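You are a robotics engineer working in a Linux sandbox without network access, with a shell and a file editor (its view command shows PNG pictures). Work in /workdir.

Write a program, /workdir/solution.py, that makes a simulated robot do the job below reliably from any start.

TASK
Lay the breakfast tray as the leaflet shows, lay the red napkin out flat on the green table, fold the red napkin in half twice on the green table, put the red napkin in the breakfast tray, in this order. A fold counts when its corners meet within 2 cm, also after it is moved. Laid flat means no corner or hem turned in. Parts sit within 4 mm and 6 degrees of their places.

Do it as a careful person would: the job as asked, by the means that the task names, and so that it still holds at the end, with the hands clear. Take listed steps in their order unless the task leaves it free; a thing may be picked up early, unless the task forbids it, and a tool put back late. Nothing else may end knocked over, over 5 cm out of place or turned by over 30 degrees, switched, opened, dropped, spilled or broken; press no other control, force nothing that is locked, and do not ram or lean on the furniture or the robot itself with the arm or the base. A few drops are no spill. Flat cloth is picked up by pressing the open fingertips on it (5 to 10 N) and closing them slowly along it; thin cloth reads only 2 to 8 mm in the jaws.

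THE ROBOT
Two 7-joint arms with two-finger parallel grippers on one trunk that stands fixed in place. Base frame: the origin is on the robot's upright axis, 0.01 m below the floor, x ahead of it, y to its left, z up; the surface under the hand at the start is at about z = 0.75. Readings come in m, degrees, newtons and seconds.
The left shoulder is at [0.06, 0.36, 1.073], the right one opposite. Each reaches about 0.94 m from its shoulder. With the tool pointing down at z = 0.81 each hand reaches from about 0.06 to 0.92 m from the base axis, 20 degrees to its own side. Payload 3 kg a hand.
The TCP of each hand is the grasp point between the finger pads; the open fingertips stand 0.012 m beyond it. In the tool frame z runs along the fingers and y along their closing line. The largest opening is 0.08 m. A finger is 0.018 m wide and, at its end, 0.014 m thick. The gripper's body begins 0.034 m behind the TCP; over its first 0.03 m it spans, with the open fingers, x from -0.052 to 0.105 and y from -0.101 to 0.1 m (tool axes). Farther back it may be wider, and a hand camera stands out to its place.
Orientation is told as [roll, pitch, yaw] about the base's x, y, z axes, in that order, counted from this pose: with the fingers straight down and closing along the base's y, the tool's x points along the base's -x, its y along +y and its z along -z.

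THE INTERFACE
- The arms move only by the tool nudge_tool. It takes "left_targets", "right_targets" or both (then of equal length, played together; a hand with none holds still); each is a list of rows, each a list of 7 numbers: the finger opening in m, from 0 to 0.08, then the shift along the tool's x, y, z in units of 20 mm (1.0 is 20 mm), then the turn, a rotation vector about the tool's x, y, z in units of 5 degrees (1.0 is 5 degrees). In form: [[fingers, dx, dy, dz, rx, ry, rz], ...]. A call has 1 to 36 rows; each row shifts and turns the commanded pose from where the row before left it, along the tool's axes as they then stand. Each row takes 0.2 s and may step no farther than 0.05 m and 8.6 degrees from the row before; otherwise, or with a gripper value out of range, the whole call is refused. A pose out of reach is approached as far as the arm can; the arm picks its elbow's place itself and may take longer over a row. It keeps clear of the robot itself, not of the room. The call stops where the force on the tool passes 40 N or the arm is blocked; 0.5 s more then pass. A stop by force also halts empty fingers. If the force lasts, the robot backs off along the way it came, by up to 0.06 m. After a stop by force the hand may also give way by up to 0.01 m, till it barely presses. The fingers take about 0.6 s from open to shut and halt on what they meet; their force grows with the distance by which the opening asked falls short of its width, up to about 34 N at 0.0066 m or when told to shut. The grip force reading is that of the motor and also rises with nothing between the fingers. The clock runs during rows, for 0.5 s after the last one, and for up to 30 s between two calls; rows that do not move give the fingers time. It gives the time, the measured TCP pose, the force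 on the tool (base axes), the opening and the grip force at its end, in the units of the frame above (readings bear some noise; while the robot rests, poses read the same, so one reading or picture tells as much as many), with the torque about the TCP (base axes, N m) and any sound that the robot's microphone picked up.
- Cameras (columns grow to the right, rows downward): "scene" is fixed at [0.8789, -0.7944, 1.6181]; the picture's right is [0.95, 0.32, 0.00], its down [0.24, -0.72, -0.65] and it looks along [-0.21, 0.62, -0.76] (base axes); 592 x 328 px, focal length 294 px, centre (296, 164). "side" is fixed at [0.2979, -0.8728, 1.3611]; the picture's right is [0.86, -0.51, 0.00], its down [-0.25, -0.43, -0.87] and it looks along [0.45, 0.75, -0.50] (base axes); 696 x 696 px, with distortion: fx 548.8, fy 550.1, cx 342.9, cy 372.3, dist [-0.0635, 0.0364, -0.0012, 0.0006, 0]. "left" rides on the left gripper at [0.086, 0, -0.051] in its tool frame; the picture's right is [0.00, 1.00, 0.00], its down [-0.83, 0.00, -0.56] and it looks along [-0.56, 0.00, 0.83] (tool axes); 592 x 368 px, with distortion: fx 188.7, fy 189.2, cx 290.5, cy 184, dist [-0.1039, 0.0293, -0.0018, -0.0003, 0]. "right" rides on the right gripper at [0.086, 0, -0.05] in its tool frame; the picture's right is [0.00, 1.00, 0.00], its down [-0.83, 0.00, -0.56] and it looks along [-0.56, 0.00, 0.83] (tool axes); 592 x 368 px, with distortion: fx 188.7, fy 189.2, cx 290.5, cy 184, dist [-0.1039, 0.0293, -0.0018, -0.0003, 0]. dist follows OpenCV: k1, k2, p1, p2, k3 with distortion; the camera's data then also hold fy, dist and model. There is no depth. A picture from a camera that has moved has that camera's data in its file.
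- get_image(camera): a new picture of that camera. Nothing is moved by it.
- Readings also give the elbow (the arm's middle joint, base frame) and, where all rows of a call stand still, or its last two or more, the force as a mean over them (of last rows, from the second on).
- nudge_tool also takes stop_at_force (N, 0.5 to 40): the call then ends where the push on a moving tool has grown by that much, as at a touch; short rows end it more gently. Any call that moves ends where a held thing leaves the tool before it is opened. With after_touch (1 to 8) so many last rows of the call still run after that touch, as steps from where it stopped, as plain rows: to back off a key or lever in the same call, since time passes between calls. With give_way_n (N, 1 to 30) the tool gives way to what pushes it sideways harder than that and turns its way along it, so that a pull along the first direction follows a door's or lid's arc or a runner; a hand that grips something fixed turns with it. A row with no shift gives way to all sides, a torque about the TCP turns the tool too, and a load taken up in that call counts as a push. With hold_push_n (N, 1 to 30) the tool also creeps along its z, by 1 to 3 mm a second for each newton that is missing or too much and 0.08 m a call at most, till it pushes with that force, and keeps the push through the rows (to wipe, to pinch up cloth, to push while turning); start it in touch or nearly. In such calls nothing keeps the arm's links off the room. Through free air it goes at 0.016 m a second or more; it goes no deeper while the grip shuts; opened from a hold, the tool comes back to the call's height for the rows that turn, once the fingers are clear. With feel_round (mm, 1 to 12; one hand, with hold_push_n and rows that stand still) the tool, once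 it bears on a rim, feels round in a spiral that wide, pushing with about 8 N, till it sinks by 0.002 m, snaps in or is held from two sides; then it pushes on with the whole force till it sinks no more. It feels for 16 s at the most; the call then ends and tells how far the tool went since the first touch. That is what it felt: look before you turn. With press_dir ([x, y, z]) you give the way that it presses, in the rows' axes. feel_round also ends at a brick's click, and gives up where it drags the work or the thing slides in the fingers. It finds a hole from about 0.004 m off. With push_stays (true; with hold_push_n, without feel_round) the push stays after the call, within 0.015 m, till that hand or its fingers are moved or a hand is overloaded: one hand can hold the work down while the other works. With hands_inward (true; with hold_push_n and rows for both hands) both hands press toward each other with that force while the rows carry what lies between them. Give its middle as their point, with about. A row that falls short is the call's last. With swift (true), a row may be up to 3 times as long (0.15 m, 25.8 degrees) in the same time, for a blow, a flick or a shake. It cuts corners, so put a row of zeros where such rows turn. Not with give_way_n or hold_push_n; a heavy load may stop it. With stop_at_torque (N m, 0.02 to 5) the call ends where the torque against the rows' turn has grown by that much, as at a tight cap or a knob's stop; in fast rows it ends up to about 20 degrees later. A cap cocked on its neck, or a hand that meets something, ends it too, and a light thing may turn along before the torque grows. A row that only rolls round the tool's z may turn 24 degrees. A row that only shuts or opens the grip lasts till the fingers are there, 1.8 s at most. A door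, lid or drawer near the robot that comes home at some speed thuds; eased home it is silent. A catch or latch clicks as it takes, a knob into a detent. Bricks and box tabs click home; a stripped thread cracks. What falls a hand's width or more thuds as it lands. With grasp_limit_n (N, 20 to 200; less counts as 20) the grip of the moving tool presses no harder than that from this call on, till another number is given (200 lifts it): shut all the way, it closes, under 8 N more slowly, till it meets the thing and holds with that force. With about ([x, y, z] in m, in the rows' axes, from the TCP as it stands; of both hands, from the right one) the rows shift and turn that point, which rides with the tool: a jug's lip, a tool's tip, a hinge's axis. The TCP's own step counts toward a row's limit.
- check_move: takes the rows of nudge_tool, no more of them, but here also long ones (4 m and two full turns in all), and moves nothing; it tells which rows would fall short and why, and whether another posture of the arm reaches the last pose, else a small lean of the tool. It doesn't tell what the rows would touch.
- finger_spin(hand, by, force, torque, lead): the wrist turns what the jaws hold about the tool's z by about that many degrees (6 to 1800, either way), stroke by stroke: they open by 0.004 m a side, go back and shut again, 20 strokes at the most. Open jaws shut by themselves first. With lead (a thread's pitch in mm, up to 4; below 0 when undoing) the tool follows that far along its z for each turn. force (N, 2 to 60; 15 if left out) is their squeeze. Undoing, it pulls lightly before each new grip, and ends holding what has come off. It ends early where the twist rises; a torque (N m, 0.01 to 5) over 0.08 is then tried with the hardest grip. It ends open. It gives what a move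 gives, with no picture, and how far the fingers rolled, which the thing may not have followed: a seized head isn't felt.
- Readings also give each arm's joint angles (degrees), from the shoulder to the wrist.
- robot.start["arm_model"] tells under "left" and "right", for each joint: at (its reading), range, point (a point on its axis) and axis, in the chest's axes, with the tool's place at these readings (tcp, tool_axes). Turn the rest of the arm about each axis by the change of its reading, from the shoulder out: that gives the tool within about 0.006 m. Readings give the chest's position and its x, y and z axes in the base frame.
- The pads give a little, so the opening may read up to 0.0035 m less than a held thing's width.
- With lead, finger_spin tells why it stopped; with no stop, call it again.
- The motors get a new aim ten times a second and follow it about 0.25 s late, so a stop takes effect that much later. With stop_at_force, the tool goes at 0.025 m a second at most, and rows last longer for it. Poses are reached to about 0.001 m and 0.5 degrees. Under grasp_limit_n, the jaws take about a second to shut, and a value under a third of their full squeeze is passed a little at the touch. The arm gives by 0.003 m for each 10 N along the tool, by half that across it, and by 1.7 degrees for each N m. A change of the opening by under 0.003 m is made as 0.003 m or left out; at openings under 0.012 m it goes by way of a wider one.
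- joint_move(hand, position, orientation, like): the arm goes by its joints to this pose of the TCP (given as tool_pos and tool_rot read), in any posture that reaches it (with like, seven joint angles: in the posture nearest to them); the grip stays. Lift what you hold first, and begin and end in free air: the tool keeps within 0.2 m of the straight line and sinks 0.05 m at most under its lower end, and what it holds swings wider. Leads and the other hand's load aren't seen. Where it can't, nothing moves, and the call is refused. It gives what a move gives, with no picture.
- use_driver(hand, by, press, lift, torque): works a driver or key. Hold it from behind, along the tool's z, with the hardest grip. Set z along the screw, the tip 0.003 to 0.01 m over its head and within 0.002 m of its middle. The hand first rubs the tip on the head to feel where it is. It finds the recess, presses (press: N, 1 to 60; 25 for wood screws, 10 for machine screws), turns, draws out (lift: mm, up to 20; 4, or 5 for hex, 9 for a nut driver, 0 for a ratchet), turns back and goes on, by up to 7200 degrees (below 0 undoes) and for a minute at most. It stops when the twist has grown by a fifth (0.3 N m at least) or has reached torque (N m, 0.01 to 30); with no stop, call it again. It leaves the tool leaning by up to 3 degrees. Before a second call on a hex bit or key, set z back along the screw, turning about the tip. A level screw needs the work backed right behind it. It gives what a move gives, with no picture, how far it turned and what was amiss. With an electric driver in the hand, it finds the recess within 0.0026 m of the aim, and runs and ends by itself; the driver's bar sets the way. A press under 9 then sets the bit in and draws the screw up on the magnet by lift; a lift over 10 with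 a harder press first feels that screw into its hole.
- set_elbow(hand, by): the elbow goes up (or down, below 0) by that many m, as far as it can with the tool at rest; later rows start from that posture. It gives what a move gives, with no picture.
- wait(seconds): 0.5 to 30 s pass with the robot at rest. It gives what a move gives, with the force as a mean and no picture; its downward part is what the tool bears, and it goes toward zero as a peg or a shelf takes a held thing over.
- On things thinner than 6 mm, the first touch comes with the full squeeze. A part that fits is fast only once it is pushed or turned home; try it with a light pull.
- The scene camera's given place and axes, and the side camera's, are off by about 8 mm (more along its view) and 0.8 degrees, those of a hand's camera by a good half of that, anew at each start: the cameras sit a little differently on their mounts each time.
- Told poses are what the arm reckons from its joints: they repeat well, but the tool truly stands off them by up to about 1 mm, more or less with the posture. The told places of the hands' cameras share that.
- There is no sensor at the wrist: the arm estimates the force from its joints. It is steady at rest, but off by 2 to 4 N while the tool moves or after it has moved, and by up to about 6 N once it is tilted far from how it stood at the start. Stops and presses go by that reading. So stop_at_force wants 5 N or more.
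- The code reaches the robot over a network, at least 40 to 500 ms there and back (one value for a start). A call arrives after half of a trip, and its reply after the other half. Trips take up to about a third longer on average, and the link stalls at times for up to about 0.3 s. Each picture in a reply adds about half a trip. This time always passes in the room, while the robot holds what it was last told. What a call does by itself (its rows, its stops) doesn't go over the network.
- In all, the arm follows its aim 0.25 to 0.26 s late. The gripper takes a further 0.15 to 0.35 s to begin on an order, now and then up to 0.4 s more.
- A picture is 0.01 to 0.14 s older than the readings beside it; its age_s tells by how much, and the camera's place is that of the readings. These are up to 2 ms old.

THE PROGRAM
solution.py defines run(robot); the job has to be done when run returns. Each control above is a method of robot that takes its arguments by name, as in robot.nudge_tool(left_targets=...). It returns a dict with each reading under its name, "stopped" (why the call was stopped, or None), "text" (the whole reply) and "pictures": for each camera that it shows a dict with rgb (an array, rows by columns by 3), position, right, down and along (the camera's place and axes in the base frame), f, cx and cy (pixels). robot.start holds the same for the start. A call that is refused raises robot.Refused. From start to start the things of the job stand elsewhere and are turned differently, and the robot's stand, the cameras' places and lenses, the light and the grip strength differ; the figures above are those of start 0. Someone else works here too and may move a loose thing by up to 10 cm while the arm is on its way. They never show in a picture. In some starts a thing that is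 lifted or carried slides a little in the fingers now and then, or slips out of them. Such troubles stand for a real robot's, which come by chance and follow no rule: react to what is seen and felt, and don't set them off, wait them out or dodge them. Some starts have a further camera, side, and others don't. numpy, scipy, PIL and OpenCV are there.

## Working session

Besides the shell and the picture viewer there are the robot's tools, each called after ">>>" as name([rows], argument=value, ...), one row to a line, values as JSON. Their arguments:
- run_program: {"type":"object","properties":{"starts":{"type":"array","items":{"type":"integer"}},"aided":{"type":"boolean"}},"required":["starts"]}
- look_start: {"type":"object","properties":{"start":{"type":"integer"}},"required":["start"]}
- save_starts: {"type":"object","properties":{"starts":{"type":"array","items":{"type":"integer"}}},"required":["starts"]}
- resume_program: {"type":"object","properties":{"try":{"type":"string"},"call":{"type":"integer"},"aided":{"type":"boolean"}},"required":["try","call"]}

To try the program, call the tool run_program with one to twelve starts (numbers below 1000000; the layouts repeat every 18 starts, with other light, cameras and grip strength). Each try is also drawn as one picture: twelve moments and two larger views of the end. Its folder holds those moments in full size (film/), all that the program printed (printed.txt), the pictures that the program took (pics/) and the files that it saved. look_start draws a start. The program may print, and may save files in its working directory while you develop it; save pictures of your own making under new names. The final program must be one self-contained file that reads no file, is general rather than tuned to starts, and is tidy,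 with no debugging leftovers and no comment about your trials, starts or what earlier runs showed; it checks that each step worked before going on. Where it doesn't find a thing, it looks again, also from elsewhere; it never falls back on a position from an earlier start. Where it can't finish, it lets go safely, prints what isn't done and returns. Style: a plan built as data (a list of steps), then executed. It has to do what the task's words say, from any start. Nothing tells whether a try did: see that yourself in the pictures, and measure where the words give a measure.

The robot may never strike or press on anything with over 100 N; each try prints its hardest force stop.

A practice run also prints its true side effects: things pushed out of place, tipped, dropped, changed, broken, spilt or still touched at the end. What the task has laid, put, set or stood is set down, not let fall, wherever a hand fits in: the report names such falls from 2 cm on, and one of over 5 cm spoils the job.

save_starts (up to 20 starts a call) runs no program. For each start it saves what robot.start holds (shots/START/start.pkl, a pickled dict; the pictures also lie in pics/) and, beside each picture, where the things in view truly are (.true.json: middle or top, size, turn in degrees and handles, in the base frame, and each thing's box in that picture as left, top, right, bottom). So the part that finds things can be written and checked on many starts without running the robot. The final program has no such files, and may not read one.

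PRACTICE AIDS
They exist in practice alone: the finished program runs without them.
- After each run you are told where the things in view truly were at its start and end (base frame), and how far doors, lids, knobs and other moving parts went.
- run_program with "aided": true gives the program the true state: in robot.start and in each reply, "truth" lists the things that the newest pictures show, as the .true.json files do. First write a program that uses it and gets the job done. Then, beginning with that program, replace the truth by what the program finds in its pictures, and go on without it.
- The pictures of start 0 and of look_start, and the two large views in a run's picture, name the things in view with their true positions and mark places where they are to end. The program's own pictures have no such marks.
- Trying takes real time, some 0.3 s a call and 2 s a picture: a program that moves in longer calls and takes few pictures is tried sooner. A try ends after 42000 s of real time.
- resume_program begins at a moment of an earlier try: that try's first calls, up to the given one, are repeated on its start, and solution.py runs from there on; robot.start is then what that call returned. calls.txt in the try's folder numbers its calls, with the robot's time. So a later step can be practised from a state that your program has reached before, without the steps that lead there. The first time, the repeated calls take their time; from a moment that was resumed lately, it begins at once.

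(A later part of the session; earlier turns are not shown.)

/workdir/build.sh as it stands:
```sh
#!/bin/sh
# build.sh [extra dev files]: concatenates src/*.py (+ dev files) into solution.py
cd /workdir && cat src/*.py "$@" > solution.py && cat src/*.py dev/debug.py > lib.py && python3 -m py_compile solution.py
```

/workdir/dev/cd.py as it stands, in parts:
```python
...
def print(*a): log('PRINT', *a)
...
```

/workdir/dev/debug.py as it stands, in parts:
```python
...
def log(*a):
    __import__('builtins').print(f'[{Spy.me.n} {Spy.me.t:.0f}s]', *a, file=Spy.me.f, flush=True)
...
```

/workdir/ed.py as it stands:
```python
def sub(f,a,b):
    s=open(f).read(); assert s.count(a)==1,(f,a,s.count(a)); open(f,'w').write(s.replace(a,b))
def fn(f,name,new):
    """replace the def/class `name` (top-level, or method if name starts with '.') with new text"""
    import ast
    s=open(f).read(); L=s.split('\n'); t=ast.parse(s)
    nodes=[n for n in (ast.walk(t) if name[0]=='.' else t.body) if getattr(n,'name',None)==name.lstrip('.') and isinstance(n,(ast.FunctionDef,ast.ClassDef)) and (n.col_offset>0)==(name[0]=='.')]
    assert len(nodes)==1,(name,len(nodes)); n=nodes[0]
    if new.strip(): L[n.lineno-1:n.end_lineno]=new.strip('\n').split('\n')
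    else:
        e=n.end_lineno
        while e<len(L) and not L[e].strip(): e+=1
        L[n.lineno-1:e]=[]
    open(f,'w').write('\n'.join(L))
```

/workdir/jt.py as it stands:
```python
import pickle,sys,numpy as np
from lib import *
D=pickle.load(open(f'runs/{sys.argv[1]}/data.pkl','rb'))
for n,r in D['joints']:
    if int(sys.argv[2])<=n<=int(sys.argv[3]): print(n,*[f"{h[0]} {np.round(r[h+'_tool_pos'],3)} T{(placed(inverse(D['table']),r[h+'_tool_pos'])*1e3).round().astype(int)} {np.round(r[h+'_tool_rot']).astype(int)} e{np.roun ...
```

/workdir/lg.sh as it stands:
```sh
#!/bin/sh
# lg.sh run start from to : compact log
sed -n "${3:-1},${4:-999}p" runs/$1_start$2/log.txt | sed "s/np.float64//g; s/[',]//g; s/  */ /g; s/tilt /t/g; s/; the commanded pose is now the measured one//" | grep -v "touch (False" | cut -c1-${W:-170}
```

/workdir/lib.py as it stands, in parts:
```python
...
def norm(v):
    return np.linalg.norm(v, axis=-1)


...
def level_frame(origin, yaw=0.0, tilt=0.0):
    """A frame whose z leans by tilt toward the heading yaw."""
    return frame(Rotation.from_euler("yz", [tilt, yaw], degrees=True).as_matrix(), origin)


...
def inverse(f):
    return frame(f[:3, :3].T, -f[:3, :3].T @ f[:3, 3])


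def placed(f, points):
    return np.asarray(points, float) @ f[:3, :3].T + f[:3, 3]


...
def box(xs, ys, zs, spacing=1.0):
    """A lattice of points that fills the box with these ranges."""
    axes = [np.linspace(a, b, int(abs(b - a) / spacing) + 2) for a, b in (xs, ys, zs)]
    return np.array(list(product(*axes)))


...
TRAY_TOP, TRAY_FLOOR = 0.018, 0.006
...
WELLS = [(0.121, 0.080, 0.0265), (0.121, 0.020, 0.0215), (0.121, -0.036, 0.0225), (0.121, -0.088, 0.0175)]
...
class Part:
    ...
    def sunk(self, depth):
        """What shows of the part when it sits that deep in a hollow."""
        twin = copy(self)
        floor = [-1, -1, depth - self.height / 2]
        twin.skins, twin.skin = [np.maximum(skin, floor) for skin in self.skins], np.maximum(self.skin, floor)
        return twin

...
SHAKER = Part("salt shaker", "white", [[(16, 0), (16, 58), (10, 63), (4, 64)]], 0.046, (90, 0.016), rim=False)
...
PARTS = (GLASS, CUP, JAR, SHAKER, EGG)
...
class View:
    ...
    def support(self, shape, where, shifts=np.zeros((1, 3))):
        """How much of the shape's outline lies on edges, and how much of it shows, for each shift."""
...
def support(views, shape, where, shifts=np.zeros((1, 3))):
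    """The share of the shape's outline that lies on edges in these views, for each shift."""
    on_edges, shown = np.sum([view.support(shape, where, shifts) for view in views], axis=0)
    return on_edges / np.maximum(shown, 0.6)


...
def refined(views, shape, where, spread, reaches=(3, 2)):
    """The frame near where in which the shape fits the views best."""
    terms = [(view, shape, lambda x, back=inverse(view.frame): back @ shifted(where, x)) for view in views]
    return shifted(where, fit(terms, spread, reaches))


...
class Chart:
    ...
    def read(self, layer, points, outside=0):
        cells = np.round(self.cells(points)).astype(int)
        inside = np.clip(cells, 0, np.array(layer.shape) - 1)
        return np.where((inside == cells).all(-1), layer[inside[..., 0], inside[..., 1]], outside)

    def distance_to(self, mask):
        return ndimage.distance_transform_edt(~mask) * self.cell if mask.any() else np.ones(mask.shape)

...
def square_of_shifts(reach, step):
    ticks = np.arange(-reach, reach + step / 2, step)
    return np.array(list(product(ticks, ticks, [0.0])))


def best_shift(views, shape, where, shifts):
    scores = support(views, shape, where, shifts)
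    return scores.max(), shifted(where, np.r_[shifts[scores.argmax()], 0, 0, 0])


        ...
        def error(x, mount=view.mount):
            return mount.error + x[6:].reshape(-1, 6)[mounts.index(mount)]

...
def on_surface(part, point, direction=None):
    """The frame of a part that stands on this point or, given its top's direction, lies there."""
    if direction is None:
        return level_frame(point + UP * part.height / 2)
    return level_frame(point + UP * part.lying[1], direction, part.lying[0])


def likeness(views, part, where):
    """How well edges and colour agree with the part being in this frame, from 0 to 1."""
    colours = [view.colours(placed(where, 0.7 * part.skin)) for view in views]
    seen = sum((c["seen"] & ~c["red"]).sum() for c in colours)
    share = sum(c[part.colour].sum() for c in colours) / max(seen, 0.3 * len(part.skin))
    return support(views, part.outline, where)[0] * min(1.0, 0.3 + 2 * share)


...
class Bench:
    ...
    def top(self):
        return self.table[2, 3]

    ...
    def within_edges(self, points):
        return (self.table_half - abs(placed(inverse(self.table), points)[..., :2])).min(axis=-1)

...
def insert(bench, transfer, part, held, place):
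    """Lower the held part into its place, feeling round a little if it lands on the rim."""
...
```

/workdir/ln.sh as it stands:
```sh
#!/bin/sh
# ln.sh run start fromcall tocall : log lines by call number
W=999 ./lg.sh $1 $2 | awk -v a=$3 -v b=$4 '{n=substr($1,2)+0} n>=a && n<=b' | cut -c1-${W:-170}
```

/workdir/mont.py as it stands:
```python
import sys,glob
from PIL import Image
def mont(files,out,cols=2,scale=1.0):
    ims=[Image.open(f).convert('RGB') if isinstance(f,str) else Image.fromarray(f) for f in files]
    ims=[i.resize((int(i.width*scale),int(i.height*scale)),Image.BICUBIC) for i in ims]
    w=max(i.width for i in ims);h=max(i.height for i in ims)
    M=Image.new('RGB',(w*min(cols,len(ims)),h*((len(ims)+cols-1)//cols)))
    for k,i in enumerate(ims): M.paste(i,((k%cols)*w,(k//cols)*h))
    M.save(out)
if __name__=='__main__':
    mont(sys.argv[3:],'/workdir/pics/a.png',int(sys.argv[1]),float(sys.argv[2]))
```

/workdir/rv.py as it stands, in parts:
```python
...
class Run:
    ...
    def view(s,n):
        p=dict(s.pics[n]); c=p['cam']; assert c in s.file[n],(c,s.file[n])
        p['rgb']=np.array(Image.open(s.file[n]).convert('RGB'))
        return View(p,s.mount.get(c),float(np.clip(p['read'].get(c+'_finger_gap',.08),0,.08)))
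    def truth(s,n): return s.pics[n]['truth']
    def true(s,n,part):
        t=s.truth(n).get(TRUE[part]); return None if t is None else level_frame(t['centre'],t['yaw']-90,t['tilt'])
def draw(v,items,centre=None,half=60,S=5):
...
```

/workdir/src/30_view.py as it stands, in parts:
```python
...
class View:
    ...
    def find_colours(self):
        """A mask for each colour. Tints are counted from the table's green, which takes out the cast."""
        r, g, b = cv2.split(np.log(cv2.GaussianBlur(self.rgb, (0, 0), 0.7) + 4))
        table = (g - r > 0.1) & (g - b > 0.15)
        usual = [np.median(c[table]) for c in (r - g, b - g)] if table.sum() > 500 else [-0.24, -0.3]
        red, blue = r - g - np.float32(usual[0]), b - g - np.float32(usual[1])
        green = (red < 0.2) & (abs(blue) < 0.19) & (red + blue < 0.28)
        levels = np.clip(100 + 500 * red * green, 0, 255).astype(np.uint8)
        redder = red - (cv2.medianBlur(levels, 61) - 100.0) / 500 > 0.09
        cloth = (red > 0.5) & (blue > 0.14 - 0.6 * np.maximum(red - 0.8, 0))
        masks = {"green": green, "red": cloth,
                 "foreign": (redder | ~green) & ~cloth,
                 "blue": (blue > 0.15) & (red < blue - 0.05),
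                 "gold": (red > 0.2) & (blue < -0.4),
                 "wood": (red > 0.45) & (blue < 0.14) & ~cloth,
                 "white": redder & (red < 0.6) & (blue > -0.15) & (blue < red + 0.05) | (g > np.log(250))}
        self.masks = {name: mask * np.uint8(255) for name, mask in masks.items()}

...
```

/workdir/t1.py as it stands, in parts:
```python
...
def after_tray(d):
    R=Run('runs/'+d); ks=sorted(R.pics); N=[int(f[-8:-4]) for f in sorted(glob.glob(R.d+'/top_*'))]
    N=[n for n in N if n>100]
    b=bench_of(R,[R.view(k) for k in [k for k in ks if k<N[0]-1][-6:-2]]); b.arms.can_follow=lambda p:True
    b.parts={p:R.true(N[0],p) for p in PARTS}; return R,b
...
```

```bash
cd /workdir && cat > t24.py <<'EOF'
"""share of the leaflet's footprint charted as tall, and false obstacles (cm2), per start"""
from t1 import *
out=[]
for d in sorted(glob.glob('runs/07[34]_start*')+glob.glob('runs/051_start*')+glob.glob('runs/042_start*')) if len(sys.argv)<2 else sorted(glob.glob(f'runs/{sys.argv[1]}*')):
    try: R,b=after_tray(d[5:])
    except Exception as e: continue
    T=R.truth(sorted(R.pics)[40]); t=T['breakfast tray leaflet']; f=level_frame(t['centre'],t['yaw']+90)
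    P=placed(f,box((-.075,.02),(-.2,.2),(0,0),.01)); P=P[b.within_edges(P)>.02]
    q=placed(inverse(f),b.chart.points); away=((q[...,0]<-.13)|(q[...,1]>.26))&(b.chart.distance_to(b.on_tray)>.05)&(norm((b.chart.points-T['egg rest']['centre'])[...,:2])>.06)
    out.append(f"{d[14:]}:{b.chart.read(b.tall,P).mean():.2f}/{((b.fixed>0)&away).sum()*.09:.0f}")
print(*out)
EOF
export OMP_NUM_THREADS=1; python3 t24.py; python3 - <<'EOF'
from ed import *
sub('src/30_view.py',"green = (red < 0.2) & (abs(blue) < 0.19) & (red + blue < 0.28)","green = (red < 0.2) & (abs(blue) < 0.19) & (red + blue < 0.28) & (r < np.log(235))")
EOF
./build.sh dev/debug.py; python3 t24.py
```

```text
10:1.00/130 12:1.00/113 13:1.00/109 2:1.00/108 4:1.00/99 5:1.00/186 9:0.89/52 0:1.00/103 1:1.00/105 20:1.00/125 27:1.00/117 28:1.00/97 3:1.00/91 31:0.05/950 32:1.00/60 34:1.00/57 35:1.00/212 6:1.00/66 37:1.00/115 38:1.00/105 39:1.00/126 40:1.00/43 41:1.00/49 42:1.00/49 44:0.77/21 45:1.00/128 46:1.00/107 36:1.00/0 43:0.45/0 46:1.00/3 47:1.00/14 48:1.00/0 49:1.00/0 50:1.00/0 51:1.00/0 53:1.00/6
10:1.00/130 12:1.00/113 13:1.00/109 2:1.00/108 4:1.00/99 5:1.00/186 9:1.00/95 0:1.00/103 1:1.00/105 20:1.00/125 27:1.00/117 28:1.00/97 3:1.00/91 31:0.05/950 32:1.00/60 34:1.00/92 35:1.00/212 6:1.00/66 37:1.00/115 38:1.00/105 39:1.00/126 40:1.00/43 41:1.00/49 42:1.00/49 44:1.00/39 45:1.00/129 46:1.00/107 36:1.00/0 43:1.00/0 46:1.00/3 47:1.00/14 48:1.00/0 49:1.00/0 50:1.00/0 51:1.00/0 53:1.00/6
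```

```bash
cd /workdir; grep -n -E "shaker|seen_in_seat|touch|check_hold|pick_up" runs/074_start47/log.txt | awk -F'[][ ]' '$2>100 && $2<330' | sed 's/  */ /g' | cut -c1-200 | grep -v "^[0-9]*:\[[0-9]* [0-9]*s\] touch (False" | head -50
```

```text
28:[110 172s] pick_up ('[ 2.5 0.3 13.2] tilt 179.9@168', '[-0. 0.2 12.5] tilt 179.9@135', 0.0406)
29:[113 179s] check_hold ('same', '[ 0.4 0.5 12.8] tilt 179.9@-0', 0.0406)
30:[115 183s] touch (True, [-0.1, -0.4, 16.5], [0.5, -1.8, -1.3])
31:[118 186s] touch (True, [0.4, 0.6, 18.3], [0.9, 0.7, -0.4])
32:[121 190s] touch (True, [0.4, -0.1, 18.3], [1.4, -0.3, -1.2])
33:[123 191s] check_hold ('same', '[ 0. 0.3 13. ] tilt 178.8@-129', 0.0406)
34:[125 193s] touch (True, [-0.3, 0.1, 18.1], [1.5, -0.4, -1.0])
35:[128 198s] touch (True, [0.3, 0.2, 6.2], [2.1, -1.6, -0.3])
36:[131 201s] seen_in_seat ('goal', '[ 629. -358. 762.1] tilt 0.0@0', 'seen', '[ 628.9 -355.5 762.1] tilt 0.0@0', 'true', '[ 628. -355. 763.] tilt 0.0@0')
37:[141 212s] locate ('salt shaker', ['juice', 'egg c', 'honey', 'egg', 'salt '], '[512.4 310.9 765.1] tilt 0.0@0', '[509. 310. 766.] tilt 0.0@-0')
40:[148 227s] pick_up ('[-0. 0.2 14.5] tilt 179.7@118', '[ 0.9 -0.1 13.4] tilt 179.7@108', 0.0316)
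41:[151 233s] check_hold ('same', '[ 1.8 -0.6 14. ] tilt 179.7@135', 0.0316)
42:[153 236s] touch (True, [0.7, -0.0, 6.0], [-1.1, -0.4, 0.4])
45:[163 252s] pick_up ('[-1.2 -0.4 13. ] tilt 179.8@-126', '[ 4.8 -0.7 12. ] tilt 179.9@-135', 0.0316)
46:[166 258s] check_hold ('same', '[ 2.3 2.3 13.5] tilt 179.6@-76', 0.0316)
47:[168 261s] touch (True, [0.4, -0.3, 18.8], [1.1, -0.5, -0.4])
48:[171 264s] touch (True, [-0.2, 0.3, 18.8], [1.8, -0.3, -0.6])
49:[174 268s] touch (True, [-0.2, -0.3, 18.9], [1.3, -0.1, 0.0])
50:[176 269s] check_hold ('same', '[ 3.7 2.2 13. ] tilt 179.5@-127', 0.0316)
51:[178 272s] touch (True, [0.3, 0.0, 18.8], [1.6, -0.6, 0.0])
52:[181 275s] touch (True, [0.6, 0.2, 18.8], [0.1, -0.1, -0.8])
53:[184 278s] touch (True, [0.2, 0.0, 18.6], [0.4, -1.1, -0.2])
54:[186 280s] check_hold ('same', '[ 4. 2.5 12.7] tilt 179.1@-87', 0.0316)
55:[188 282s] touch (True, [-0.2, -0.3, 18.8], [0.8, -0.5, 0.4])
56:[191 286s] touch (True, [-0.1, 0.3, 18.4], [0.9, -0.4, -0.5])
57:[194 289s] touch (True, [0.2, 0.2, 18.5], [0.1, -1.7, -0.2])
58:[196 290s] check_hold ('same', '[ 3.3 2.2 12.9] tilt 179.6@180', 0.0316)
59:[198 293s] touch (True, [0.6, -0.4, 18.5], [-0.1, -1.2, -0.6])
60:[201 296s] touch (True, [-0.3, 0.4, 18.4], [-0.3, -1.3, -0.3])
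61:[204 300s] touch (True, [0.8, 0.2, 18.5], [0.4, -0.3, -0.1])
62:[206 301s] check_hold ('same', '[ 3.8 1.9 12.4] tilt 179.6@-117', 0.0316)
63:[208 303s] touch (True, [-0.1, -0.3, 18.5], [-0.1, -1.0, 0.5])
64:[214 312s] check_hold ('same', '[ 4.8 -1.2 11.8] tilt 178.8@-73', 0.0316)
65:[216 315s] touch (True, [-0.2, 0.2, 5.7], [-0.9, -0.4, 0.1])
66:[218 318s] SETBACK in lay_part the salt shaker does not go into its place
67:[218 318s] PRINT stand the salt shaker in the tray: the salt shaker does not go into its place
68:[230 330s] locate ('salt shaker', ['juice', 'egg c', 'honey', 'egg', 'salt '], '[ 448. -123.5 765.1] tilt 0.0@0', '[ 448. -122. 766.] tilt 0.0@-0')
71:[237 344s] pick_up ('[-0.6 -0.4 13.9] tilt 179.8@-99', '[ 5.1 -1.1 13.3] tilt 179.9@-90', 0.0316)
72:[240 349s] check_hold ('same', '[ 4.1 2.3 13.8] tilt 179.2@-73', 0.0316)
73:[242 352s] touch (True, [0.1, -0.7, 18.9], [0.6, 0.4, 0.2])
74:[245 356s] touch (True, [-0.4, 0.2, 19.1], [0.2, -0.4, -0.7])
75:[248 359s] touch (True, [0.1, 0.4, 19.1], [0.3, -0.4, 0.7])
76:[250 360s] check_hold ('same', '[ 3.9 2.4 14.1] tilt 179.6@-90', 0.0316)
77:[252 362s] touch (True, [0.1, -0.5, 18.9], [0.5, -0.3, 1.5])
78:[255 366s] touch (True, [-0.4, -0.2, 19.0], [0.8, -1.2, 1.4])
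79:[258 370s] touch (True, [0.2, 0.2, 18.8], [0.5, -0.4, -0.1])
80:[260 370s] check_hold ('same', '[ 3.8 1.6 14.3] tilt 179.2@-73', 0.0316)
81:[262 373s] touch (True, [0.2, -0.1, 19.0], [0.2, -0.3, 0.3])
82:[265 376s] touch (True, [-0.2, 0.0, 18.6], [0.8, -0.2, -0.5])
83:[268 380s] touch (True, [0.5, -0.2, 18.9], [0.3, -1.0, 0.5])
```

```bash
cd /workdir && sed -n 120,179p src/40_world.py; sed -n 62,133p src/20_shapes.py
```

```text
    if not found:
        raise Setback("the tray is not in view")
    crosswise, _ = chart.rectangle(max(found, key=lambda patch: (chart.count["wood"][patch] > 0).sum()))
    shifts = np.vstack([square_of_shifts(0.018, 0.003) + UP * z for z in np.arange(-0.03, 0.031, 0.01)])
    _, tray = max((best_shift(views, tray_border, crosswise @ level_frame([0, 0, 0], 90 + turn), shifts)
                   for turn in (-2, 0, 2)), key=lambda result: result[0])
    tray = refined(views, tray_border, tray, [0.02, 0.02, 0.02, 0, 0, 3], (6, 3))
    tray = max((tray, tray @ level_frame([0, 0, 0], 180)), key=lambda f: support(views, well_rims, f)[0])
    if support(views, tray_border, tray)[0] < 0.3:
        raise Setback("the tray is not in view")
    return tray


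def on_surface(part, point, direction=None):
    """The frame of a part that stands on this point or, given its top's direction, lies there."""
    if direction is None:
        return level_frame(point + UP * part.height / 2)
    return level_frame(point + UP * part.lying[1], direction, part.lying[0])


def likeness(views, part, where):
    """How well edges and colour agree with the part being in this frame, from 0 to 1."""
    colours = [view.colours(placed(where, 0.7 * part.skin)) for view in views]
    seen = sum((c["seen"] & ~c["red"]).sum() for c in colours)
    share = sum(c[part.colour].sum() for c in colours) / max(seen, 0.3 * len(part.skin))
    return support(views, part.outline, where)[0] * min(1.0, 0.3 + 2 * share)


def is_propped(views, egg):
    """Whether there is a rest, and not the bare table, round the foot of an upright egg."""
    colours = [view.colours(placed(egg, circle(0.025, 0.014 - EGG_IN_REST, 24)[0])) for view in views]
    return np.mean([c["green"] for c in colours]) < 0.15


def best_lie(views, part, spots, fallen=False):
    """The likeliest frame of the part with its middle over one of the spots, and its likeness."""
    middle = spots.mean(axis=0)
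    lies = [level_frame(middle + UP * EGG_IN_REST) if part is EGG else on_surface(part, middle)]
    if part is EGG or fallen:
        lies += [on_surface(part, middle, direction) for direction in range(0, 360, 20)]
    tried = [best_shift(views, part.outline, lie, spots - middle) for lie in lies]
    results = []
    for _, where in tried[:1] + sorted(tried[1:], key=lambda result: -result[0])[:2]:
        where = refined(views, part.outline, where, [0.004, 0.004, 0, 0, 0, 20], (3, 2, 2))
        if part is not EGG or where[2, 2] < 0.5 or is_propped(views, where):
            results.append((likeness(views, part, where) * (1 if part is EGG or where[2, 2] > 0.5 else 0.8), where))
    return max(results, key=lambda result: result[0])


def find_parts(views, places, parts, least, fallen):
    """The frames of those of the parts that show at these places, each a set of points of the ground."""
    guesses = [(*best_lie(views, part, spots, fallen), part) for part, spots in product(parts, places)]
    frames = {}
    for score, where, part in sorted(guesses, key=lambda guess: -guess[0]):
        if score > least and part not in frames and all(norm(f[:2, 3] - where[:2, 3]) > 0.032
                                                        for f in frames.values()):
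            frames[part] = where
    return frames



def well_rims(eye):
    rims = [(circle(radius, TRAY_TOP, 28), [x, y, 0]) for x, y, radius in WELLS]
    return joined([(points + middle, tangents, BRIGHTER) for (points, tangents), middle in rims])


def tray_outline(eye):
    return joined([tray_border(eye), well_rims(eye)])


class Part:
    """A round part. Its frame has the origin at half height and z along the axis."""

    def __init__(self, name, colour, pieces, grip_height, lying, rim=True):
        """pieces: convex stretches of the profile as (radius, height) in mm; lying: (tilt, height)."""
        pieces = [0.001 * np.array(piece, float) for piece in pieces]
        self.name, self.colour, self.lying, self.rim = name, colour, lying, rim
        self.profile = np.concatenate(pieces)
        self.radius, self.height = self.profile.max(axis=0)
        self.grip = grip_height - self.height / 2
        self.skins = [np.concatenate([circle(r, z - self.height / 2, 60)[0] for r, z in piece])
                      for piece in pieces]
        self.skin = np.concatenate(self.skins)[::5]

    def width_at(self, z):
        return 2 * np.interp(z + self.height / 2, self.profile[:, 1], self.profile[:, 0])

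    def sunk(self, depth):
        """What shows of the part when it sits that deep in a hollow."""
        twin = copy(self)
        floor = [-1, -1, depth - self.height / 2]
        twin.skins, twin.skin = [np.maximum(skin, floor) for skin in self.skins], np.maximum(self.skin, floor)
        return twin

    def outline(self, eye):
        sight = unit(-eye)
        across = unit(np.cross(sight, [0.36, 0.48, 0.8]))
        plane = np.array([across, np.cross(across, sight)]).T

        def flat(points):
            return (1000 * (points - eye) @ plane / ((points - eye) @ sight)[:, None]).astype(np.float32)

        hulls = [skin[cv2.convexHull(flat(skin), returnPoints=False)[:, 0]] for skin in self.skins]
        pieces = []
        for hull in hulls:
            loop = np.vstack([hull, hull[:1]])
            run = np.r_[0, np.cumsum(norm(np.diff(flat(loop), axis=0)))]
            at = np.interp(np.linspace(0, run[-1], 56 // len(hulls), endpoint=False), run, range(len(loop)))
            k = at.astype(int)
            points = loop[k] + (loop[k + 1] - loop[k]) * (at - k)[:, None]
            steps = np.roll(points, -1, axis=0) - np.roll(points, 1, axis=0)
            shown = np.ones(len(points), bool)
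            for other in (flat(h) for h in hulls if h is not hull):
                shown &= [cv2.pointPolygonTest(other, p.tolist(), False) < 0 for p in flat(points)]
            pieces.append((points[shown], unit(steps[shown]), ANY_CHANGE))
        if self.rim and eye[2] > self.height / 2:
            pieces.append((*circle(self.profile[-1, 0], self.height / 2, 32), ANY_CHANGE))
        return joined(pieces)


EGG_PROFILE = [(21.5 * np.sin(a) * (1 + 0.125 * np.cos(a)), 28.5 * (1 - np.cos(a)))
               for a in np.linspace(0, np.pi, 31)]
GLASS = Part("juice glass", "blue", [[(25, 0), (28, 82)]], 0.066, (88, 0.0265))
CUP = Part("egg cup", "white", [[(20, 0), (20, 13), (12, 18)], [(12, 18), (20, 30), (23.5, 52)]],
           0.043, (86, 0.0217))
JAR = Part("honey jar", "gold", [[(19, 0), (21, 2), (21, 45), (20.3, 46)]], 0.036, (90, 0.021))
SHAKER = Part("salt shaker", "white", [[(16, 0), (16, 58), (10, 63), (4, 64)]], 0.046, (90, 0.016), rim=False)
EGG = Part("egg", "white", [EGG_PROFILE], 0.0335, (92, 0.0205), rim=False)
PARTS = (GLASS, CUP, JAR, SHAKER, EGG)
EGG_IN_REST = 0.036
```

```bash
cd /workdir && grep -E "SETBACK|seen_in_seat|pick_up|locate" runs/074_start47/log.txt | awk -F'[][ ]' '$2>290' | sed 's/  */ /g' | cut -c1-170 | head -14; cat > /tmp/q.py <<'EOF'
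import sys; sys.path.insert(0,'/workdir')
from t1 import *
R=Run('runs/074_start47'); ks=sorted(R.pics); print([k for k in ks if 155<k<380]); print({h:np.r_[m.error[:3]*1e3,m.error[3:]].round(1) for h,m in R.mount.items()})
ims=[]
for k in [k for k in ks if 155<k<168]+[k for k in ks if 295<k<380][:12]:
    v=R.view(k); t=R.true(k,SHAKER)
    ims.append(draw(v,[(SHAKER.outline,t,(255,0,0))],t[:3,3],60,3))
mont(ims,'pics/a.png',4,1)
EOF
python3 /tmp/q.py
```

```text
[300 440s] locate ('salt shaker', ['juice', 'egg c', 'honey', 'egg', 'salt '], '[501.5 100.7 749.1] tilt 90.0@-59', '[ 634. -410. 772.] tilt 0.0@-0')
[329 541s] locate ('salt shaker', ['juice', 'egg c', 'honey', 'egg', 'salt '], '[572.9 -67.2 749.1] tilt 90.0@165', '[ 634. -410. 772.] tilt 0.0@-0')
[332 572s] SETBACK in pick_up the salt shaker is no longer where it was
[354 619s] locate ('salt shaker', ['juice', 'egg c', 'honey', 'salt ', 'egg'], '[733.7 8.5 749.1] tilt 90.0@162', '[ 634. -410. 772.] tilt 0.0@-0')
[396 745s] locate ('salt shaker', ['juice', 'egg c', 'honey', 'egg', 'salt '], '[ 363.8 -270.2 755.1] tilt 90.0@-83', '[ 634. -410. 772.] tilt 0.0@-0')
[398 780s] SETBACK in pick_up the arm fell short
[433 858s] locate ('salt shaker', ['juice', 'egg c', 'honey', 'salt ', 'egg'], '[319.1 373.6 749.1] tilt 90.0@-174', '[ 634. -410. 772.] tilt 0.0@-0')
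[436 893s] SETBACK in pick_up the salt shaker is no longer where it was
[471 965s] locate ('salt shaker', ['juice', 'egg c', 'honey', 'egg', 'salt '], '[319.8 373.5 749.1] tilt 90.0@-176', '[ 634. -410. 772.] tilt 0.0@-0')
[473 997s] SETBACK in pick_up stopped in row 5 (left hand): the arm was blocked (arm near the other arm); the commanded pose is now the measured one
[495 1037s] locate ('salt shaker', ['juice', 'egg c', 'honey', 'egg', 'salt '], '[343.4 373.8 765.1] tilt 0.0@0', '[ 634. -410. 772.] tilt 0.0@-0')
[497 1046s] SETBACK in pick_up the salt shaker is no longer where it was
[532 1120s] locate ('salt shaker', ['juice', 'egg c', 'honey', 'salt ', 'egg'], '[ 362.8 -262. 755.1] tilt 90.0@-84', '[ 634. -410. 772.] tilt 0.0@-0')
[538 1157s] SETBACK in pick_up the salt shaker does not keep still
[158, 159, 163, 166, 176, 186, 196, 206, 214, 222, 223, 225, 226, 228, 230, 232, 233, 237, 240, 250, 260, 270, 275, 282, 283, 285, 286, 288, 290, 292, 293, 295, 296, 298, 300, 311, 312, 314, 315, 317, 319, 321, 322, 324, 325, 327, 329, 332, 336, 337, 339, 340, 342, 344, 346, 347, 349, 350, 352, 354, 365, 366, 368, 369, 371, 373, 375, 376, 378, 379]
{'left': array([ 0.9,  3. , -4.3, -0.3, -0.3, -0.1]), 'right': array([ 1.2, -3.9,  7.6, -0.1, -0.3,  0.2])}
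```

View /workdir/pics/a.png

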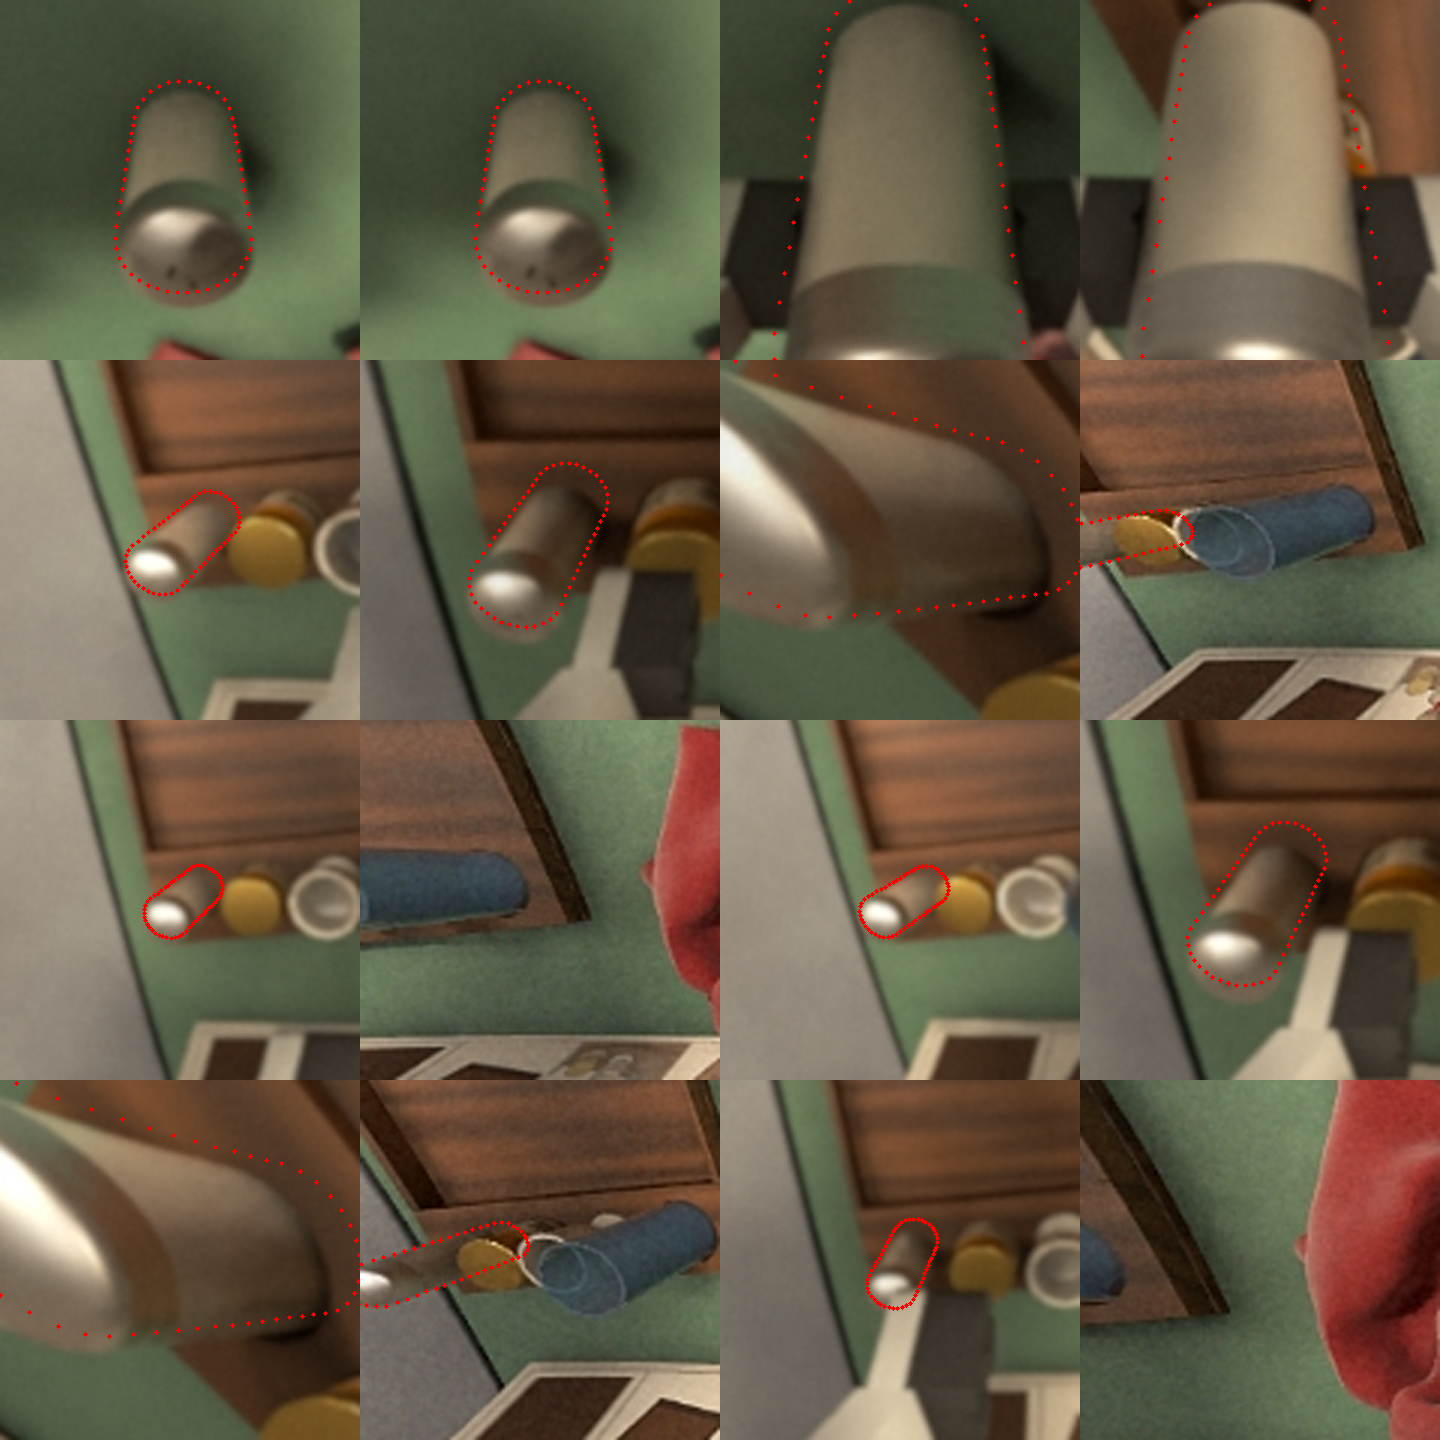

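```bash
cd /workdir && awk -F'[][ ]' '$2>=268 && $2<283' runs/074_start47/log.txt | cut -c1-160; cat > /tmp/q.py <<'EOF'
import sys; sys.path.insert(0,'/workdir')
from t1 import *
import re
R=Run('runs/074_start47'); part=SHAKER; top=part.sunk(.012); t=R.true(275,part); v=[R.view(275)]
goal=on_surface(part,placed(R.tray,[*WELLS[3][:2],TRAY_FLOOR]))
_,w=best_shift(v,top.outline,goal,square_of_shifts(.008,.001)); w=refined(v,top.outline,w,[.003,.003,0,0,0,0],(5,3,2))
print(t[:3,3]*1e3,goal[:3,3]*1e3,w[:3,3]*1e3,likeness(v,top,w),support(v,top.outline,w))
out=[]
for d in sorted(glob.glob('runs/07[34]_start*')):
    R=Run(d); L=[l for l in open(d+'/log.txt') if 'seen_in_seat (' in l]; o=[]
    for i,l in enumerate(L[:4]):
        n=int(l.split()[0][1:]); part=PARTS[i]; top=part.sunk(.012); v=[R.view(n)]
        g=level_frame(np.array(re.search(r"'goal', '\[(.*?)\]",l).group(1).split(),float)/1e3)
        res=[]
        for vv in (v,[R.view([k for k in sorted(R.pics) if k<int(L[i].split()[0][1:]) and R.pics[k]['cam']=='right'][4])]):
            _,w=best_shift(vv,top.outline,g,square_of_shifts(.008,.001)); w=refined(vv,top.outline,w,[.003,.003,0,0,0,0],(5,3,2)); res+=[likeness(vv,top,w),support(vv,top.outline,w)[0]]
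        o.append('%.2f/%.2f(%.2f/%.2f)'%tuple(res))
    print(d[14:],*o)
EOF
python3 /tmp/q.py
```

```text
[268 380s] touch (True, [0.5, -0.2, 18.9], [0.3, -1.0, 0.5])
[270 381s] check_hold ('same', '[ 3.9  1.6 14.2] tilt 179.7@-90', 0.0316)
[272 385s] touch (True, [0.1, -0.1, 6.5], [0.4, 0.7, -0.6])
[275 388s] SETBACK in seen_in_seat the salt shaker does not sit in its place
[277 391s] PRINT stand the salt shaker in the tray: the salt shaker does not sit in its place
[ 634. -410.  772.] [ 638.49 -409.    771.13] [ 638.53 -404.74  771.13] 0.47527544521544485 [0.48]
37 0.59/0.59(0.03/0.09) 0.56/0.56(0.09/0.09) 0.59/0.59(0.04/0.12) 0.56/0.56(0.15/0.15)
38 0.61/0.61(0.03/0.10) 0.53/0.53(0.06/0.07) 0.54/0.54(0.04/0.10) 0.52/0.52(0.14/0.14)
39 0.41/0.41(0.03/0.11) 0.56/0.56(0.05/0.07) 0.55/0.55(0.03/0.10) 0.48/0.48(0.14/0.14)
40 0.48/0.48(0.03/0.12) 0.57/0.57(0.04/0.06) 0.57/0.57(0.03/0.11) 0.58/0.58(0.15/0.17)
41 0.48/0.48(0.03/0.11) 0.57/0.57(0.04/0.07) 0.55/0.55(0.04/0.12) 0.52/0.52(0.17/0.17)
42 0.62/0.62(0.04/0.14) 0.58/0.58(0.06/0.07) 0.60/0.60(0.04/0.11) 0.54/0.54(0.17/0.17)
44 0.55/0.55(0.03/0.09) 0.53/0.53(0.07/0.07) 0.53/0.53(0.04/0.13) 0.48/0.48(0.14/0.14)
45 0.49/0.49(0.04/0.12) 0.58/0.58(0.08/0.08) 0.58/0.58(0.04/0.13) 0.53/0.53(0.16/0.16)
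46 0.51/0.51(0.03/0.11) 0.56/0.56(0.08/0.09) 0.53/0.53(0.04/0.10) 0.53/0.53(0.16/0.16)
36 0.45/0.45(0.03/0.09) 0.59/0.59(0.07/0.08) 0.56/0.56(0.02/0.08) 0.54/0.54(0.14/0.14)
43 0.48/0.48(0.03/0.11) 0.58/0.58(0.09/0.09) 0.58/0.58(0.04/0.12) 0.56/0.56(0.15/0.15)
46 0.46/0.46(0.03/0.11) 0.55/0.55(0.08/0.10) 0.50/0.50(0.04/0.10) 0.44/0.44(0.13/0.13)
47 0.51/0.51(0.03/0.10) 0.55/0.55(0.04/0.07) 0.54/0.54(0.05/0.11)
48 0.45/0.45(0.05/0.15) 0.58/0.58(0.07/0.07) 0.59/0.59(0.04/0.12) 0.54/0.54(0.16/0.16)
49 0.57/0.57(0.04/0.13) 0.42/0.59(0.04/0.07) 0.59/0.59(0.05/0.13) 0.53/0.53(0.12/0.17)
50 0.60/0.60(0.03/0.10) 0.53/0.53(0.05/0.09) 0.54/0.54(0.06/0.14) 0.51/0.51(0.11/0.17)
51 0.47/0.47(0.03/0.10) 0.53/0.55(0.05/0.07) 0.59/0.59(0.04/0.10) 0.51/0.51(0.17/0.17)
53 0.61/0.61(0.04/0.12) 0.47/0.47(0.06/0.06) 0.53/0.53(0.04/0.11) 0.58/0.58(0.17/0.17)
```

```bash
cd /workdir && ./ln.sh 074 36 326 336 | cut -c1-330; python3 jt.py 074_start36 326 336 j | cut -c1-260; python3 jt.py 074_start47 341 347 | cut -c1-200; grep -l "leant" runs/0[5-7]*_start*/log.txt | wc -l; grep -h "leant" runs/07[34]_start*/log.txt runs/051*/log.txt | grep -o "the [a-z]* [a-z]* leant[^']*" | sort | uniq -c | sort -rn | head; ls runs/074_start36 | grep -v top_
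```

```text
[327 564s] sheet [328 363 127 276] 34 ([[68 217 1] [-224 108 1] [9 -165 1] [-47 2 2]] 0.56 41)
[329 568s] HANG2 slack 1
[332 579s] ! nudge_tool [the right forearm leant on something up to 14 N]
[333 581s] ! nudge_tool [the right forearm leant on something up to 10 N]
[333 581s] PINCH l gap 0.048 2.0 [-191 76] yaw 24 lean 0 sw 2
[333 581s] PINCH r gap 0.054 6.7 [28 -76] yaw 9 lean -9 sw -2
[334 585s] ! nudge_tool [left hand out of reach approached as far as the arm can: row 6 (row 6: the arm would meet the other arm; short by 0.012 m and 0.0 degrees) the le
[334 585s] SETBACK in spread_napkin stopped in row 7 (left hand): the arm was blocked
[334 585s] PRINT lay the napkin out flat: stopped in row 7 (left hand): the arm was blocked
[336 587s] ! nudge_tool [right hand out of reach approached as far as the arm can: row 2 (row 2: the arm is stretched; short by 0.009 m and 0.0 degrees)]
328 l [0.658 0.254 1.099] T[-108  228  360] [ 0  0 24] e[0.19 0.34 1.37] F[0 0 0] [  3   9   7 103  -2  68  35] r [ 0.663 -0.124  1.098] T[-106 -151  359] [0 0 9] e[ 0.21 -0.28  1.35] F[2 1 1] [ 37  18 -19  92   6  71   9]
330 l [0.575 0.101 0.79 ] T[-192   76   51] [ 0  0 24] e[0.28 0.28 1.3 ] F[0 0 0] [ 16  32  10 120 -11  28  58] r [ 0.795 -0.049  0.789] T[ 26 -77  50] [ 0 -9  9] e[ 0.34 -0.21  1.13] F[2 0 1] [ 32  65 -14  61  13  47   9]
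331 l [0.575 0.101 0.756] T[-192   76   17] [ 0  0 24] e[0.3  0.27 1.28] F[1 0 0] [ 17  37   9 119 -12  25  59] r [ 0.795 -0.048  0.755] T[ 26 -76  17] [ 0 -9  9] e[ 0.35 -0.21  1.11] F[ 3 -1  4] [ 31  70 -13  58  13  45   9]
332 l [0.586 0.08  0.752] T[-181   54   14] [ 0  0 24] e[0.31 0.26 1.27] F[-1  0 12] [ 19  40   8 114 -12  27  60] r [ 0.794 -0.025  0.755] T[ 26 -53  16] [ 0 -9  9] e[ 0.35 -0.2   1.09] F[ 2 -2  7] [ 32  72 -13  53  13  48  12]
333 l [0.585 0.081 0.755] T[-183   55   16] [ 0  0 24] e[0.3  0.26 1.27] F[1 0 0] [ 19  39   8 115 -12  27  60] r [ 0.793 -0.024  0.757] T[ 24 -53  18] [ 0 -9  9] e[ 0.35 -0.2   1.1 ] F[1 1 1] [ 32  72 -13  53  12  48  12]
334 l [0.584 0.077 0.932] T[-183   52  193] [ 0  0 24] e[0.34 0.49 1.19] F[ 1  0 -1] [-40  68  86 111 -71  79  93] r [ 0.79  -0.021  0.935] T[ 22 -49 196] [ 0 -8 10] e[ 0.33 -0.22  1.2 ] F[2 0 2] [ 31  53 -11  60   8  60  12]
335 l [0.585 0.077 0.932] T[-182   51  193] [ 0  0 24] e[0.34 0.48 1.19] F[ 1  0 -1] [-40  68  86 111 -71  79  92] r [ 0.791 -0.022  0.936] T[ 23 -50 197] [ 0 -8 10] e[ 0.33 -0.22  1.2 ] F[3 0 1] [ 31  53 -11  60   8  60  12]
336 l [0.613 0.106 0.932] T[-154   79  193] [ 0  0 24] e[0.34 0.49 1.19] F[0 0 0] [-41  68  85 108 -70  79  88] r [ 0.812 -0.001  0.935] T[ 44 -29 196] [ 0 -8 10] e[ 0.35 -0.22  1.11] F[2 0 0] [ 29  69 -10  31   8  72  15]
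341 l [0.63  0.343 1.073] T[ 44 337 340] [ 0 20  0] e[0.23 0.34 1.35] F[-1  0  0] r [ 0.56  -0.327  0.882] T[ -94 -322  149] [ 0 15  5] e[ 0.21 -0.09  1.18] F[ 0 -1  0]
343 l [0.63  0.343 1.073] T[ 44 337 340] [ 0 20  0] e[0.23 0.34 1.35] F[-1 -1  0] r [ 0.565 -0.276  0.863] T[ -84 -272  130] [ 0  0 66] e[ 0.16 -0.08  1.2 ] F[ 0 -1  0]
345 l [0.48  0.183 1.034] T[-121  193  300] [ 0 20  0] e[0.13 0.34 1.39] F[0 0 0] r [ 0.48  -0.297  1.033] T[-170 -284  300] [ 0 20  0] e[ 0.13 -0.08  1.23] F[4 0 0]
3
      1 the right forearm leant on something, up to 45 N
      1 the right forearm leant on something, up to 14 N
      1 the right forearm leant on something, up to 10 N
      1 the left wrist leant on something, up to 9 N
      1 the left wrist leant on something, up to 41 N
      1 the left wrist leant on something, up to 37 N
      1 the left wrist leant on something, up to 36 N
      1 the left wrist leant on something, up to 34 N
      1 the left wrist leant on something, up to 33 N
      1 the left wrist leant on something, up to 28 N
calls.txt
data.pkl
film
film.png
log.txt
pics
printed.txt
solution.py
```

```bash
cd /workdir && ls runs/074_start36/film | head -20; python3 - <<'EOF'
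from PIL import Image
import numpy as np,glob
from mont import mont
fs=sorted(glob.glob('runs/074_start36/film/*'))
ims=[np.array(Image.open(f).convert('RGB')) for f in fs]
print([i.shape for i in ims])
mont([ims[k] for k in (3,4,6,8)],'pics/a.png',2,1.2)
EOF
```

```text
00_0s.png
01_61s.png
02_111s.png
03_200s.png
04_285s.png
05_447s.png
06_621s.png
07_903s.png
08_1057s.png
09_1304s.png
10_1525s.png
11_1808s.png
[(400, 640, 3), (400, 640, 3), (400, 640, 3), (400, 640, 3), (400, 640, 3), (400, 640, 3), (400, 640, 3), (400, 640, 3), (400, 640, 3), (400, 640, 3), (400, 640, 3), (400, 640, 3)]
```

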